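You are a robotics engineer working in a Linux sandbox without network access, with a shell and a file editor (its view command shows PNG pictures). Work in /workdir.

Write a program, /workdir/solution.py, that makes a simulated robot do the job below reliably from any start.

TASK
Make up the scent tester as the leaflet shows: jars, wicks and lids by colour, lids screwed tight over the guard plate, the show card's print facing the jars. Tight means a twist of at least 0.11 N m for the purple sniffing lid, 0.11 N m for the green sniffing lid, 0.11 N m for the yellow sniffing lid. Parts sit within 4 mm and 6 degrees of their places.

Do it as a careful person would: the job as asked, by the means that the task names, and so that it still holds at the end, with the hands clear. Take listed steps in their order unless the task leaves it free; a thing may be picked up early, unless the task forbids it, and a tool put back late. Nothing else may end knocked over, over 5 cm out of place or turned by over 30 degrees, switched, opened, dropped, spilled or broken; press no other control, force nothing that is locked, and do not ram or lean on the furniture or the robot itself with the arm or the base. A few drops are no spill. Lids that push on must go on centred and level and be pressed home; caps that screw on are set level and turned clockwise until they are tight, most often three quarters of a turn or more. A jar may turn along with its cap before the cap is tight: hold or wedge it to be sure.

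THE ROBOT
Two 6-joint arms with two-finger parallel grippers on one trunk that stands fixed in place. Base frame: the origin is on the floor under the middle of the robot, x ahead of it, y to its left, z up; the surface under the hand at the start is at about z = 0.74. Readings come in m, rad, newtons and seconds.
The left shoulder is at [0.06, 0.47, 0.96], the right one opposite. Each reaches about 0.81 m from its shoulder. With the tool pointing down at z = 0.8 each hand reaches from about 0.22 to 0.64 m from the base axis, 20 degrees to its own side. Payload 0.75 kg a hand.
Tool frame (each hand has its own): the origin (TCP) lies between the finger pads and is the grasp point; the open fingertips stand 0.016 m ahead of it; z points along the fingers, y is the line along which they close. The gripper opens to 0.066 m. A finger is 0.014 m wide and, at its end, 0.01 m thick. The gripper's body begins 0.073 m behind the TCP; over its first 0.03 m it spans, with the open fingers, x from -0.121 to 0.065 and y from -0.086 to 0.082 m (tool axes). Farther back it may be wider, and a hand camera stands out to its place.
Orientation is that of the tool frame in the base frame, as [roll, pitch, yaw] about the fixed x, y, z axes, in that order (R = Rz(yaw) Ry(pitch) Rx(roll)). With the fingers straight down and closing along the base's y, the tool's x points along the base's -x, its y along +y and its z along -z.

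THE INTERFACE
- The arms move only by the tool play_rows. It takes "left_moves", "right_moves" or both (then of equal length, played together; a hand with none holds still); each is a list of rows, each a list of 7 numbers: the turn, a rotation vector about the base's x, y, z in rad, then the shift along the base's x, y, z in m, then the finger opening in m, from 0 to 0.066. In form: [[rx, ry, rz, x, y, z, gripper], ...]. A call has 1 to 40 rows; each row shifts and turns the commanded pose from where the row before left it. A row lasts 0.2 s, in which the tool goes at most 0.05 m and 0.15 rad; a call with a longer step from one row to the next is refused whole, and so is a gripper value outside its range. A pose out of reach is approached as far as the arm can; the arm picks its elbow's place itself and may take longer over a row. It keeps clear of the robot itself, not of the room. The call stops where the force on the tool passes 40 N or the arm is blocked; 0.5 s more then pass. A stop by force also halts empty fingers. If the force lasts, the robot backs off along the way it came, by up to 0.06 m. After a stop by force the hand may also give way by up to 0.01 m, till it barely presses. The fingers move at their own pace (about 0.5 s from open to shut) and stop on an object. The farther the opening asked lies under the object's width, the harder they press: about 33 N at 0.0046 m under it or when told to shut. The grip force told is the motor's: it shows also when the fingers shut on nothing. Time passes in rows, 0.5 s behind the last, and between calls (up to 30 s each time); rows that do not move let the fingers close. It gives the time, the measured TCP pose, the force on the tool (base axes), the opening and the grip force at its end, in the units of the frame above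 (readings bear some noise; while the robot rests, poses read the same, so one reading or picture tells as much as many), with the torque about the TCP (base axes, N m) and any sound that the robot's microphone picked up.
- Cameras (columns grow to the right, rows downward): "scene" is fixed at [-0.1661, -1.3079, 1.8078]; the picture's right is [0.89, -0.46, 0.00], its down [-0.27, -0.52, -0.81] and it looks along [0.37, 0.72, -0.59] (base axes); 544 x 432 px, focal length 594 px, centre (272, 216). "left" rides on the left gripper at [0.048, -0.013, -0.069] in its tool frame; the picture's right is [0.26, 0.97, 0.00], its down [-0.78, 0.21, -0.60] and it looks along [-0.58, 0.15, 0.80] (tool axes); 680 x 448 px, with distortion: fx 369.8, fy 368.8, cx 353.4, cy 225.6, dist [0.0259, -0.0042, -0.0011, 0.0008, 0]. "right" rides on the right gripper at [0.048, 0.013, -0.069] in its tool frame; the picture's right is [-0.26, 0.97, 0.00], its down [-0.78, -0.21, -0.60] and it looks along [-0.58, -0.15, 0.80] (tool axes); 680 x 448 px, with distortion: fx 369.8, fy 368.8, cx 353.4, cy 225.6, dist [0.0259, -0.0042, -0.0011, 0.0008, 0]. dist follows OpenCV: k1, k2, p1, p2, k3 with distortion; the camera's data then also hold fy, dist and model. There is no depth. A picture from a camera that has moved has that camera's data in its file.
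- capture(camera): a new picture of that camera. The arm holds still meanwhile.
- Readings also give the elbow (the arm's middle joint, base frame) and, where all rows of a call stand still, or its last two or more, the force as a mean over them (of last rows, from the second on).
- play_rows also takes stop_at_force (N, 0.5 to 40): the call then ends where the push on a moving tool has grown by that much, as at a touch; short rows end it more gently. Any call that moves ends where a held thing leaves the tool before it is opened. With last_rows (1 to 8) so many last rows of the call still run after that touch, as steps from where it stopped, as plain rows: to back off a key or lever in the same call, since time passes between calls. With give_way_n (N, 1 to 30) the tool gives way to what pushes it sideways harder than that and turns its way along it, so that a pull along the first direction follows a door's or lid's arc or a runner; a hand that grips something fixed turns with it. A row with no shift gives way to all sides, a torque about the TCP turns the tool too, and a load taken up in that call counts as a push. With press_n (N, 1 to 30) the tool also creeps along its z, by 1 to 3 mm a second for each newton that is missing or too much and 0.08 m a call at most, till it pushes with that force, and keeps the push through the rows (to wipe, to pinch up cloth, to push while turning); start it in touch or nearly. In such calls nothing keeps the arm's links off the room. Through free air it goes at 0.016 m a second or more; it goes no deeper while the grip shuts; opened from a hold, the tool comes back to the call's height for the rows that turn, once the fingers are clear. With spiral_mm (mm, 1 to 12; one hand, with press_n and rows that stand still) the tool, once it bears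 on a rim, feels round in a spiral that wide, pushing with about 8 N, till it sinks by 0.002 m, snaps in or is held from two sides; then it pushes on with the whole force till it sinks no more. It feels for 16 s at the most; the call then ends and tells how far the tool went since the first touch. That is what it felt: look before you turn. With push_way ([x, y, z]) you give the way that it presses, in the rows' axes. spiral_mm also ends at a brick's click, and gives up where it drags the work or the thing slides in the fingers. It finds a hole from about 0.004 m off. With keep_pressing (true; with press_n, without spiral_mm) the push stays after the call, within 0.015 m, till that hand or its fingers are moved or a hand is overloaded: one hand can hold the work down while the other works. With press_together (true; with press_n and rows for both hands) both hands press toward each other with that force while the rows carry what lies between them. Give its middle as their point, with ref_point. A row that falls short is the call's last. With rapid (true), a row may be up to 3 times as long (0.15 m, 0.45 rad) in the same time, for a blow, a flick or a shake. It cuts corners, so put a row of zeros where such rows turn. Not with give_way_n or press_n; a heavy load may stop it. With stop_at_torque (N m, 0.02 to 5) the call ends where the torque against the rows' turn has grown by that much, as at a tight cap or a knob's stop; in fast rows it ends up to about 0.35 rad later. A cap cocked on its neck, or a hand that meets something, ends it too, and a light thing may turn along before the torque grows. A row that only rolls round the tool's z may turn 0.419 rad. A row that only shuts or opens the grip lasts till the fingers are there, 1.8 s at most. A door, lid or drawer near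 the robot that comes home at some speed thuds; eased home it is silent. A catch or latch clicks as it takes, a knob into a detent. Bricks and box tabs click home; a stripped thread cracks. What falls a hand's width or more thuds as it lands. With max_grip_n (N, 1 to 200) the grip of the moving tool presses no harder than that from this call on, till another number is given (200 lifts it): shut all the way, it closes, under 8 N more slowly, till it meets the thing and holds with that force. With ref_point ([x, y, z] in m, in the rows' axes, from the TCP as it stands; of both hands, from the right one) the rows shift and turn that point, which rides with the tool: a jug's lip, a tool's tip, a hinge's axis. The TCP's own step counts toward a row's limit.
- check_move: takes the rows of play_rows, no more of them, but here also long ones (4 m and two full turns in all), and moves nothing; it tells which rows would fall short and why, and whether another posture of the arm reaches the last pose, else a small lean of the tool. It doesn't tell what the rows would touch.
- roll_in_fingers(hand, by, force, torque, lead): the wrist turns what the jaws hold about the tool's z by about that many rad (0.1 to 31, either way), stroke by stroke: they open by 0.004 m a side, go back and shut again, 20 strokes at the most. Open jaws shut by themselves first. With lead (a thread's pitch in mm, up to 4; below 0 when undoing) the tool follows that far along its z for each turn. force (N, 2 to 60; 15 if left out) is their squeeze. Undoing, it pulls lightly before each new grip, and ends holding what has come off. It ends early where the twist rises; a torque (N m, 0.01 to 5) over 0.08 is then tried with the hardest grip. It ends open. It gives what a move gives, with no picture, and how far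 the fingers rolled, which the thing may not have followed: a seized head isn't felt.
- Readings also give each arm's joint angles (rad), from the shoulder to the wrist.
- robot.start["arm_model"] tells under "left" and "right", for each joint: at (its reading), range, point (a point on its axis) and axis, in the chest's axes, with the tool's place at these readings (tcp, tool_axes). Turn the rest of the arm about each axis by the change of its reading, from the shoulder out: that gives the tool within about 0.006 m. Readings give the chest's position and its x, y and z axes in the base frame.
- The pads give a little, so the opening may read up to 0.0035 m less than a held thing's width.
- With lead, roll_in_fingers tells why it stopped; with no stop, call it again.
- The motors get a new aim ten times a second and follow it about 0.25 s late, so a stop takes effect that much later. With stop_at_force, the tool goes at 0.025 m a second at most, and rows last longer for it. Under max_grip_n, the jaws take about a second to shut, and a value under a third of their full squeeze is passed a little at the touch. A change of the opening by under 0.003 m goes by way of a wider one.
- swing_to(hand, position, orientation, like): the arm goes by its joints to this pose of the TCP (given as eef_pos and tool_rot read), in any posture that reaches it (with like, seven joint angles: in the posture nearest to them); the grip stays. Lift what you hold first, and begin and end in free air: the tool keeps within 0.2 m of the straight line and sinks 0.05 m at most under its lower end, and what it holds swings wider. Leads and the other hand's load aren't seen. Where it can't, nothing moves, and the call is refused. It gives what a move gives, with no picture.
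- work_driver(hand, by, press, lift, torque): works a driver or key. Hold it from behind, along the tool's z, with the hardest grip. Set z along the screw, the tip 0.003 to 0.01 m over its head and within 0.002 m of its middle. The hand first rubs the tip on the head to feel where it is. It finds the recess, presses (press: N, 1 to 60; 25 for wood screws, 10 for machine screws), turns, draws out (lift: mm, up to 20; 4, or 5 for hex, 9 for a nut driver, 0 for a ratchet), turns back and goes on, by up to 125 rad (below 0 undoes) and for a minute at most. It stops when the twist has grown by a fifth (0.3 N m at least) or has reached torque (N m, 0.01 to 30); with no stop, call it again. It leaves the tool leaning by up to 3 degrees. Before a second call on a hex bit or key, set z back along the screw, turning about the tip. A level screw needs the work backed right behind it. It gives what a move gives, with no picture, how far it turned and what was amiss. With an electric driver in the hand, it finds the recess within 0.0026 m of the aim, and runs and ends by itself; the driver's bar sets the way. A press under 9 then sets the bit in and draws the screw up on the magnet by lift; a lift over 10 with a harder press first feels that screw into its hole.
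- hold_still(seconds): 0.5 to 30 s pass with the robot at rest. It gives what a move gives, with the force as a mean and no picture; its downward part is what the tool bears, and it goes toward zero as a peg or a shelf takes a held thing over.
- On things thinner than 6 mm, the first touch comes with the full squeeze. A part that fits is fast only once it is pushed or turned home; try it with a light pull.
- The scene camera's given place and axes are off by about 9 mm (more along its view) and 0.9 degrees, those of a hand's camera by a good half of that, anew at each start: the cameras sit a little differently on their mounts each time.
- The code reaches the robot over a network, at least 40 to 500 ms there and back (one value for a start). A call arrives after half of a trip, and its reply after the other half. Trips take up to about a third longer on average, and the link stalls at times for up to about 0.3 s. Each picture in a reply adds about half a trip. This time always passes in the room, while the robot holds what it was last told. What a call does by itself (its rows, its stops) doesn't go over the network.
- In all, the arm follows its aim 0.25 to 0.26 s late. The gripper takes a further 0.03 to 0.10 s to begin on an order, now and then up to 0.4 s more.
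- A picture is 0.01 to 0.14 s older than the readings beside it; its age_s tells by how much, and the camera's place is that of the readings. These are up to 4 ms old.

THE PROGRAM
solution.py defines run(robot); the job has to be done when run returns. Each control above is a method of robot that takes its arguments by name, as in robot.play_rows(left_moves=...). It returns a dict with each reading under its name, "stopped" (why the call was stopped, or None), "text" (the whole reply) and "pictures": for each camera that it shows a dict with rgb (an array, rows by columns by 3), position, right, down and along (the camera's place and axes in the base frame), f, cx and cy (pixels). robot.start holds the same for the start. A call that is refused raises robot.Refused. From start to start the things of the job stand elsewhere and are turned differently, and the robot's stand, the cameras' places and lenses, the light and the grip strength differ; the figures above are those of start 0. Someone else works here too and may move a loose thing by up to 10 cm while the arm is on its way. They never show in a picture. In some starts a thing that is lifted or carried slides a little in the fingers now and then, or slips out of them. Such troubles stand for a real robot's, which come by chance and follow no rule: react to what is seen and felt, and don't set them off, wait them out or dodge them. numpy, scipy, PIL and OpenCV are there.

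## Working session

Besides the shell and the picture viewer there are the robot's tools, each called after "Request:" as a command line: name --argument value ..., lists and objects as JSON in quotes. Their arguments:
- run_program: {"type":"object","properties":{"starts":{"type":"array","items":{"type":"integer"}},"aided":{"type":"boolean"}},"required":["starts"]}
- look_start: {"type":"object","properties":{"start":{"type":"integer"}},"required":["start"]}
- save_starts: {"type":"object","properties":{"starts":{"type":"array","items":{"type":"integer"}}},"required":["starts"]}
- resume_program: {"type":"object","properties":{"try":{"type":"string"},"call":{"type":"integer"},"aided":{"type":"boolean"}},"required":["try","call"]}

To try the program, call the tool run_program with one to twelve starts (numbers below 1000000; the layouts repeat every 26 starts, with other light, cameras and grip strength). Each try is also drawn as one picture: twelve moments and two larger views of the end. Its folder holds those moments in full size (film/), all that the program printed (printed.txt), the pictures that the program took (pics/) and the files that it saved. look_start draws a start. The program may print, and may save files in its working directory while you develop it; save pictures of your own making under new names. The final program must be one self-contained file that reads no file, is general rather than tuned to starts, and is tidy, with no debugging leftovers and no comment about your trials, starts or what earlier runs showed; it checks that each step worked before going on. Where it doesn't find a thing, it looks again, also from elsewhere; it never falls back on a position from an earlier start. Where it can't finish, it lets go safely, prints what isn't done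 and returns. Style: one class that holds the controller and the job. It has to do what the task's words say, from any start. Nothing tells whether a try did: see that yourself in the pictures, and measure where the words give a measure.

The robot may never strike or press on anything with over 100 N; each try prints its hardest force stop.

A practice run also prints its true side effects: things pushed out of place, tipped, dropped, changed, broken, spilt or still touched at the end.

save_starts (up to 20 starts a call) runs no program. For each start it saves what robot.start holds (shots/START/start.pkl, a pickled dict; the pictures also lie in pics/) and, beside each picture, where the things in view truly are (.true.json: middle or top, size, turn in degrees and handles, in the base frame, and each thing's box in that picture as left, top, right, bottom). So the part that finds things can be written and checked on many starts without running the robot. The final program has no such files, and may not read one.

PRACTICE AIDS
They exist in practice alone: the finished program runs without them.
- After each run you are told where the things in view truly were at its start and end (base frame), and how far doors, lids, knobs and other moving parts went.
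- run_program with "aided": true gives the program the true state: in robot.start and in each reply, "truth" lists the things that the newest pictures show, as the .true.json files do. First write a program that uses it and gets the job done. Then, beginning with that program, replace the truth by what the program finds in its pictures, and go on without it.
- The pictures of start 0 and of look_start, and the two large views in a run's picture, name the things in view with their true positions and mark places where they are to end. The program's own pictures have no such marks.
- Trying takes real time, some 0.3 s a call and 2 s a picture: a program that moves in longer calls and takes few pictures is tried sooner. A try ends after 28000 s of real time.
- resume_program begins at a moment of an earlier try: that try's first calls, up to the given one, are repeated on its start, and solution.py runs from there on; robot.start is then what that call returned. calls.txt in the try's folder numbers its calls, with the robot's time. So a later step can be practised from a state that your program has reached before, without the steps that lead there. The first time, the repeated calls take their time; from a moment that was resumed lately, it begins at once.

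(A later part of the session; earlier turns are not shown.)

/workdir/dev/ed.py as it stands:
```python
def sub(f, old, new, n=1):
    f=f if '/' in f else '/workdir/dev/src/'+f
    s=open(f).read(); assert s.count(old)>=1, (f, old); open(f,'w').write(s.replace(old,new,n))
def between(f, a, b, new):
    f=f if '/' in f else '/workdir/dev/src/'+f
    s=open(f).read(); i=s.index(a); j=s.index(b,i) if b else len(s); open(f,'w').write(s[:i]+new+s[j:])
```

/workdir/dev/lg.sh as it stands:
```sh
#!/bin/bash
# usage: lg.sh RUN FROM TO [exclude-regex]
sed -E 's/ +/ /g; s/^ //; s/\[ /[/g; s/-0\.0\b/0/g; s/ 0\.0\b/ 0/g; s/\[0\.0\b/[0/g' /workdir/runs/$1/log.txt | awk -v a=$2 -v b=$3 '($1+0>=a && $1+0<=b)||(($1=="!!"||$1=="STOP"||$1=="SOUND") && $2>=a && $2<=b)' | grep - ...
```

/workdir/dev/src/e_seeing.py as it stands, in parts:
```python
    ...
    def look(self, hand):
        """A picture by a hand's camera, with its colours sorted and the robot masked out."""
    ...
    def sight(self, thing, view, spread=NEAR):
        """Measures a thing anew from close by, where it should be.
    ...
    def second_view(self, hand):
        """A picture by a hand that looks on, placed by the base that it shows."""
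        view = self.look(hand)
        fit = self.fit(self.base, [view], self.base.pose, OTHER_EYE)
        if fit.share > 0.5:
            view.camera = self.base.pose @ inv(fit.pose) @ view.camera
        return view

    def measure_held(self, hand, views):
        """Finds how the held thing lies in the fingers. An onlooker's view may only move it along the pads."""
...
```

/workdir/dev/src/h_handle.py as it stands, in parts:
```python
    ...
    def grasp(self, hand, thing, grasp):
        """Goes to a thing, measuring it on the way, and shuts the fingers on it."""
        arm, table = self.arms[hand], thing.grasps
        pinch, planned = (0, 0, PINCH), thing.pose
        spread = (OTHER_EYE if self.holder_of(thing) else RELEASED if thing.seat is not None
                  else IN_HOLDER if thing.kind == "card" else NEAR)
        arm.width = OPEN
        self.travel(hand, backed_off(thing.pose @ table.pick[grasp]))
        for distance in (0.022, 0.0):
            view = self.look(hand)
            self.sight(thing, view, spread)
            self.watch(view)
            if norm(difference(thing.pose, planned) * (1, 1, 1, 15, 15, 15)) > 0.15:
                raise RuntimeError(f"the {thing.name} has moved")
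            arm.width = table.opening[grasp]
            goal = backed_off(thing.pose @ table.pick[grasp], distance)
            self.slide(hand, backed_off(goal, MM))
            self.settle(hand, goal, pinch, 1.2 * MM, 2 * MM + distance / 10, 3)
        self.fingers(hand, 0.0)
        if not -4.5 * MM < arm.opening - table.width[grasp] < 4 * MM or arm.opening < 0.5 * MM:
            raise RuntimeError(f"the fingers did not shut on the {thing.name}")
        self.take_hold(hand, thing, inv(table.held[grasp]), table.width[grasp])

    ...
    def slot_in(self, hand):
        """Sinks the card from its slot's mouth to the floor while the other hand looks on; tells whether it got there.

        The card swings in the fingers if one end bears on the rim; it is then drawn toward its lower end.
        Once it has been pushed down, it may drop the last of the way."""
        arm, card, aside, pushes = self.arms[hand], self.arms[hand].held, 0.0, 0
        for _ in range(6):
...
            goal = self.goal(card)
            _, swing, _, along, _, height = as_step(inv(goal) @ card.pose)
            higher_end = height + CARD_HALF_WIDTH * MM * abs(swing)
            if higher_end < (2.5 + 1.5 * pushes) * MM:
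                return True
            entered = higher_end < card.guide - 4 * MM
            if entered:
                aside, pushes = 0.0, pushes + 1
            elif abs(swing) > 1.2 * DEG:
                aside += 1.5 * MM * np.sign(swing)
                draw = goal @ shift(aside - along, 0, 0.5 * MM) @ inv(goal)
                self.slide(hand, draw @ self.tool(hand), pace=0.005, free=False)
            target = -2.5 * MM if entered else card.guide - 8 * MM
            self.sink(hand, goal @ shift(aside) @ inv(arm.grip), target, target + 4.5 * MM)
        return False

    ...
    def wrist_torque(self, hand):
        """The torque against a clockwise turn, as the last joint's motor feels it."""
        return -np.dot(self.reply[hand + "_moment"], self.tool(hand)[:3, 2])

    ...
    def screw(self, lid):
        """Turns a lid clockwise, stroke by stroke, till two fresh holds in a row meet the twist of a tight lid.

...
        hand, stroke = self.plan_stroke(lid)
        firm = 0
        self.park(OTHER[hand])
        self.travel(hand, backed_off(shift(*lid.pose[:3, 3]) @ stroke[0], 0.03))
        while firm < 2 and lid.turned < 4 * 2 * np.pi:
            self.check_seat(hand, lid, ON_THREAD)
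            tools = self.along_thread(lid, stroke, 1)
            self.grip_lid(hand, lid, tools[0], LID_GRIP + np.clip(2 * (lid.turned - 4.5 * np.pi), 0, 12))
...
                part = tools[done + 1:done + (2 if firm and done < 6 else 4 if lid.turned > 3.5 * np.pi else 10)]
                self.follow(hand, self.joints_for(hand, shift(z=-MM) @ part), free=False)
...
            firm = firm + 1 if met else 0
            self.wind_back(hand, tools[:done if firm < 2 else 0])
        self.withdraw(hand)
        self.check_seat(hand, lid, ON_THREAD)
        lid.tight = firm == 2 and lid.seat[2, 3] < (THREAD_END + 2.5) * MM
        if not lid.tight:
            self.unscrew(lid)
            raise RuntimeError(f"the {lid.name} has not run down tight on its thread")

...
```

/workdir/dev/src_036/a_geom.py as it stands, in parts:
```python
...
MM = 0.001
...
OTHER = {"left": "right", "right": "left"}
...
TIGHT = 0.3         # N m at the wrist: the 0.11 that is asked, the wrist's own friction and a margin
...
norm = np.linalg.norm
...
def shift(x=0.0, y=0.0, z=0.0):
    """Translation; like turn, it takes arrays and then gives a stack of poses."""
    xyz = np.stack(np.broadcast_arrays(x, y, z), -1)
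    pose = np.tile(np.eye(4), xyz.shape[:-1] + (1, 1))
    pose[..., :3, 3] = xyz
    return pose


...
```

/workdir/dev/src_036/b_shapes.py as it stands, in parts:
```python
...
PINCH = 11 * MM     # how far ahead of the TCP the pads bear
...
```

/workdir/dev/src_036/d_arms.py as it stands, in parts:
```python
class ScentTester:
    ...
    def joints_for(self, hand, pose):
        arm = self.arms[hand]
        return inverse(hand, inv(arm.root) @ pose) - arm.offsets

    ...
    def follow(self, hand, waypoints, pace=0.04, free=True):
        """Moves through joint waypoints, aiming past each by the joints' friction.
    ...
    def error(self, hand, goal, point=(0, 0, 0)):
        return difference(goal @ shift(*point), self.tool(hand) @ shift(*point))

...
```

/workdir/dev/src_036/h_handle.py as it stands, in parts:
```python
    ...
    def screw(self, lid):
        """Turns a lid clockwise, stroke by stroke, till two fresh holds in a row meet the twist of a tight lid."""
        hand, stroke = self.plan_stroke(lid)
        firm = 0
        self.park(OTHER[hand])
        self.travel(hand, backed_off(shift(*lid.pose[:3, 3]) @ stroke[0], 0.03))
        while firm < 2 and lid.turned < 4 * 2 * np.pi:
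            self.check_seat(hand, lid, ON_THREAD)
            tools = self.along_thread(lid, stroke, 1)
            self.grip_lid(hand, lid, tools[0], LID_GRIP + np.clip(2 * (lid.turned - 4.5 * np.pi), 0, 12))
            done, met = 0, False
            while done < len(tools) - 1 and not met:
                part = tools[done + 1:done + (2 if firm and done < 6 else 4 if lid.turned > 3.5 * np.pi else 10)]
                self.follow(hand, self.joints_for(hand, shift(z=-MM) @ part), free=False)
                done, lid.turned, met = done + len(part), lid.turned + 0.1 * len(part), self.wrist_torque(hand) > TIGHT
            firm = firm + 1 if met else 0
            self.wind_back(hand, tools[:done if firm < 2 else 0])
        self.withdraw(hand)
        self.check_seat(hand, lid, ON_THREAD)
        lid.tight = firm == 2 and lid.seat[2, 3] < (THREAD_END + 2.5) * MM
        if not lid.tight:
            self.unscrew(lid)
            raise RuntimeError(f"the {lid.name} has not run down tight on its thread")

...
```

```bash
cd /workdir/dev; diff -r src_036 src | grep -c '^[<>]'; python3 - <<'E'
from ed import *
H='h_handle.py'
sub(H,'''            view = self.look(hand)
            self.sight(self.base, view)
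            self.measure_held(hand, [view, self.second_view(OTHER[hand])])
            goal = self.goal(card)''','''            self.measure_held(hand, [self.look(hand), self.second_view(OTHER[hand])])
            goal = self.goal(card)''')
between(H,'''            done, met = 0, False
''','''            firm = firm + 1 if met else 0''','''            done, met, strayed = 0, False, False
            while done < len(tools) - 1 and not met and not strayed:
                part = tools[done + 1:done + (2 if firm and done < 6 else 4 if lid.turned > 3.5 * np.pi else 10)]
                self.follow(hand, self.joints_for(hand, shift(z=-MM) @ part), free=False)
                done, lid.turned = done + len(part), lid.turned + 0.1 * len(part)
                met = self.wrist_torque(hand) > TIGHT
                strayed = norm(self.error(hand, part[-1], (0, 0, PINCH))[3:5]) > 3 * MM
''')
sub(H,'''        """Turns a lid clockwise, stroke by stroke, till two fresh holds in a row meet the twist of a tight lid."""''',
'''        """Turns a lid clockwise, stroke by stroke, till two fresh holds in a row meet the twist of a tight lid.

        A stroke also ends where the fingers begin to walk off the lid."""''')
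E
diff -r src_036 src | head -150; ./lg.sh 036_start248 258 345 'fingers|travel|slide' | cut -c1-130
```

```text
40
diff -r src_036/e_seeing.py src/e_seeing.py
73c73
<     def fit(self, thing, views, start, spread, pivot=None, reaches=(14, 8, 4, 2.5, 2)):
---
>     def fit(self, thing, views, start, spread, pivot=None, reaches=(14, 8, 4, 2.5, 2), nudge=(0, 0, 0, 0, 0, 0)):
75a76
>         The search begins a nudge away from start; what the views leave open goes back to start.
78c79
<         edges, inner, step = thing.shape.edges, inv(pivot) @ start, np.zeros(6)
---
>         edges, inner, step = thing.shape.edges, inv(pivot) @ start, np.array(nudge, float)
298,300c299,301
<             guesses = (start @ turn("x", (-0.08, -0.04, 0.04, 0.08)) if thing.kind == "card"
<                        else shift(*np.array(grid((-3, 3), (-3, 3))) * MM) @ start)
<             fit = best_of([fit] + [self.fit(thing, [view], guess, spread) for guess in guesses])
---
>             nudges = ([(lean, 0, 0, 0, 0, 0) for lean in (-0.08, -0.04, 0.04, 0.08)] if thing.kind == "card"
>                       else [(0, 0, 0, x, y, 0) for x, y in product((-3 * MM, 3 * MM), repeat=2)])
>             fit = best_of([fit] + [self.fit(thing, [view], start, spread, nudge=nudge) for nudge in nudges])
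323c324
<         """Finds how the held thing lies in the fingers. The first view, the hand's own, tells best across them."""
---
>         """Finds how the held thing lies in the fingers. An onlooker's view may only move it along the pads."""
333,334c334,343
<         if len(views) > 1:
<             best = self.fit(thing, views[:1], best.pose, ACROSS_FINGERS, pivot)
---
>         step = as_step(inv(pivot) @ best.pose @ inv(thing.pose) @ pivot) * (1 if len(views) == 1 else (0, 1, 0, 1, 0, 1))
>         self.put(thing, pivot @ motion(step) @ inv(pivot) @ thing.pose)
> 
>     def measure_across(self, hand, view):
>         """Finds how the held thing lies across the fingers, which the hand's own camera tells best."""
>         thing, pivot = self.arms[hand].held, self.tool(hand) @ shift(z=PINCH)
>         best = best_of([self.fit(thing, [view], thing.pose, ACROSS_FINGERS, pivot, nudge=(0, 0, 0, 0, y * MM, 0))
>                         for y in (0, -2, 2)])
>         if best.share < 0.45 and best.expected >= 8:
>             raise RuntimeError(f"the {thing.name} can't be made out in the fingers")
diff -r src_036/h_handle.py src/h_handle.py
134,135d133
<             elif hover > HOVER:
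<                 self.measure_held(hand, [view, self.second_view(OTHER[hand])])
137c135,137
<                 self.sight(thing, view, ACROSS_FINGERS)
---
>                 if hover > HOVER:
>                     self.measure_held(hand, [view, self.second_view(OTHER[hand])])
>                 self.measure_across(hand, view)
199,200c199,201
<         The card swings in the fingers if one end bears on the rim; it is then drawn toward its lower end."""
<         arm, card, aside = self.arms[hand], self.arms[hand].held, 0.0
---
>         The card swings in the fingers if one end bears on the rim; it is then drawn toward its lower end.
>         Once it has been pushed down, it may drop the last of the way."""
>         arm, card, aside, pushes = self.arms[hand], self.arms[hand].held, 0.0, 0
202,204c203
<             view = self.look(hand)
<             self.sight(self.base, view)
<             self.measure_held(hand, [view, self.second_view(OTHER[hand])])
---
>             self.measure_held(hand, [self.look(hand), self.second_view(OTHER[hand])])
208c207
<             if higher_end < 2.5 * MM:
---
>             if higher_end < (2.5 + 1.5 * pushes) * MM:
212c211
<                 aside = 0.0
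---
>                 aside, pushes = 0.0, pushes + 1
283c282,284
<         """Turns a lid clockwise, stroke by stroke, till two fresh holds in a row meet the twist of a tight lid."""
---
>         """Turns a lid clockwise, stroke by stroke, till two fresh holds in a row meet the twist of a tight lid.
> 
>         A stroke also ends where the fingers begin to walk off the lid."""
292,293c293,294
<             done, met = 0, False
<             while done < len(tools) - 1 and not met:
---
>             done, met, strayed = 0, False, False
>             while done < len(tools) - 1 and not met and not strayed:
296c297,299
<                 done, lid.turned, met = done + len(part), lid.turned + 0.1 * len(part), self.wrist_torque(hand) > TIGHT
---
>                 done, lid.turned = done + len(part), lid.turned + 0.1 * len(part)
>                 met = self.wrist_torque(hand) > TIGHT
>                 strayed = norm(self.error(hand, part[-1], (0, 0, PINCH))[3:5]) > 3 * MM
258 p77 sight plate share 0.75 met 162 n5 r[0 0 -0.1] t[-0.3 0.1 0.1]
261 p77 settle r[0.1 0.2 0] t[0 -0.8 -1.3]
264 p78 measure_held plate share 0.30 met 60 n31 r[-0.1 0.1 -0.1] t[1.1 -0.5 0.5]
264 p78 advance CK plate done False cpu 116
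264 p78 plan ======== plate right cost 0.3 direct held
266 p79 sight base share 1.00 met 28 n1 r[0 -0.1 -0.1] t[-0.4 0.4 -0.2]
266 p79 measure_held plate share 0.36 met 61 n32 r[0.4 0.2 0.1] t[0.1 0.2 -0.3]
271 p79 settle r[-0.1 -0.1 -0.1] t[-0.2 -0.3 0.9]
272 p80 sight base share 1.00 met 26 n1 r[0 0 0.1] t[0.1 0.5 0]
272 p80 measure_held plate share 0.33 met 47 n32 r[-0.1 0.3 -0.1] t[0.3 -0.1 -0.6]
272 p80 settle r[0.2 -0.3 0] t[-0.2 0.5 0.3]
276 p80 sink plate to -6 True n=3 (0.8 0.8 -1.1) (0.4 0.8 -2.9) (0.1 0.6 -3.2) (-0.6 -0.4 -3.7)
280 p80 sink plate to -10 False n=3 (0.2 1.3 -3.7) (2.7 1.9 -4.0) (1.4 -1.9 -4.7) (-0.5 0.3 -4.9)
280 p80 lower plate False 13.0
!! 281 advance the plate won't go into its place [base 1.00/26][plate 0.76/202]
282 p80 recover ok
282 p80 plan ======== plate right cost 1.3 direct held
284 p81 sight base share 1.00 met 28 n1 r[0 0 -0.2] t[0 -0.2 0]
284 p81 measure_held plate share 0.81 met 165 n15 r[-0.2 9.6 -0.1] t[-0.1 0 -0.9]
285 p81 recover ok
285 p81 plan ======== plate right cost 3.1 table held
287 p82 measure_held plate share 0.29 met 58 n31 r[0.7 -0.3 0] t[-0.3 -0.3 0.8]
288 p82 settle r[-0.2 0.5 -0.1] t[-0.9 -0.8 -0.2]
294 p83 sight plate share 0.76 met 161 n1 r[0.6 0 0.2] t[0.6 -0.3 -1.5]
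294 p83 advance CK plate done False cpu 138
294 p83 plan ======== plate right cost 0.6 direct tilt 0 w 49 sq True
296 p84 sight plate share 0.79 met 171 n1 r[0.3 0.1 0.2] t[-0.1 -0.1 -0.3]
297 p84 settle r[0.1 0.1 -0.3] t[-0.1 -0.3 -0.1]
298 p85 sight plate share 0.76 met 164 n1 r[0 0 0.1] t[-0.1 0.1 0.1]
300 p85 settle r[-0.1 0.2 0] t[-0.7 -0.8 -1.6]
303 p86 measure_held plate share 0.26 met 52 n31 r[-0.1 0.4 -0.1] t[0.7 -0.5 0.1]
303 p86 advance CK plate done False cpu 143
303 p86 plan ======== plate right cost 0.3 direct held
305 p87 sight base share 1.00 met 29 n1 r[0 0 0] t[-0.1 -0.2 0]
305 p87 measure_held plate share 0.38 met 63 n32 r[0.4 0.2 0.2] t[0.1 0.2 -0.4]
310 p87 settle r[-0.1 0 -0.2] t[0.5 0.1 0.7]
311 p88 sight base share 1.00 met 26 n1 r[0 0 -0.2] t[0.1 0.3 0]
311 p88 measure_held plate share 0.30 met 48 n32 r[-0.3 0.4 -0.1] t[0.4 -0.2 -0.8]
316 p88 settle r[0.1 0 0.2] t[-1.0 -0.4 -1.2]
320 p88 sink plate to -6 False n=3 (1.8 1.0 -0.9) (0.5 1.0 -1.0) (0 0.6 -1.1) (0.2 0.5 -1.2)
320 p88 lower plate False 16.7
!! 321 advance the plate won't go into its place [base 1.00/26][plate 0.72/203]
322 p88 recover ok
322 p88 plan ======== plate right cost 1.3 direct held
324 p89 sight base share 1.00 met 27 n1 r[0 0 0.1] t[0.1 0 0]
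324 p89 measure_held plate share 0.80 met 162 n2 r[0.2 -0.2 0.1] t[-0.4 0.2 0.6]
329 p89 settle r[-0.2 0.4 0.2] t[-1.3 -0.6 -1.6]
330 p90 sight base share 1.00 met 26 n1 r[0 0 0] t[0 -0.3 0]
330 p90 measure_held plate share 0.35 met 57 n32 r[0 0 0] t[-0.1 0 0]
331 p90 settle r[-0.1 0 0.2] t[0.1 -0.2 -2.4]
333 p90 sink plate to -6 True n=1 (2.0 1.5 -1.7) (-2.4 -3.5 -9.4)
334 p90 sink plate to -10 True n=0 (0.6 0.7 -9.1)
335 p90 sink plate to -20 True n=0 (1.2 1.2 -18.6)
335 p90 lower plate True -0.7
340 p91 sight base share 1.00 met 150 n1 r[0 0 0.2] t[-0.1 -0.3 0.4]
340 p91 advance CK plate done True cpu 154
340 p91 plan ======== purple lid right cost 0.6 direct tilt 0 w 39 sq True
342 p92 sight purple lid share 0.90 met 61 n1 r[0 0 0] t[0 -0.7 1.2]
344 p92 settle r[-0.3 0.1 0] t[-0.8 0 -0.4]
345 p93 sight purple lid share 0.93 met 63 n1 r[0 0 0] t[0 0.3 -0.2]
```

```bash
cd /workdir/dev; awk 'length>120 {print FILENAME": "FNR}' src/*.py; wc -l src/*.py; ls /workdir /workdir/dev
```

```text
src/e_seeing.py: 334
   200 src/a_geom.py
   311 src/b_shapes.py
   106 src/c_pictures.py
   197 src/d_arms.py
   344 src/e_seeing.py
   102 src/f_calib.py
   233 src/g_plan.py
   410 src/h_handle.py
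  1903 total
/workdir:
dev
pics
runs
shots
solution.py
start0

/workdir/dev:
air.py
ba0.py
build.py
cal0.py
cal1.py
cal2.py
card.py
carve.py
carve2.py
chk.py
col0.py
col1.py
drop.py
dry.py
e1.py
e10.py
e2.py
e3.py
e4.py
e5.py
e6.py
e7.py
e8.py
e9.py
ed.py
fg0.py
fg1.py
fit0.py
fr0.py
fr1.py
fr2.py
fr3.py
hooks.py
kin.py
lay.py
lg.sh
mont.py
mp.py
old
rv.py
src
src_019
src_025
src_035
src_036
sumry.sh
sv.py
t11.py
t12.py
t12b.py
t12c.py
t43.py
t8.py
t_air.py
t_base.py
t_c.py
t_c3.py
t_card.py
t_card2.py
t_card3.py
t_dim.py
t_ho.py
t_id.py
t_kin.py
t_m.py
t_mv.py
t_n.py
t_pl2.py
t_pl3.py
t_plan.py
t_plate.py
t_self.py
t_top.py
t_vis.py
t_vis1.py
t_vis2.py
t_vis3.py
t_vis4.py
t_x.py
vis0.py
x1.py
xlib.py
```

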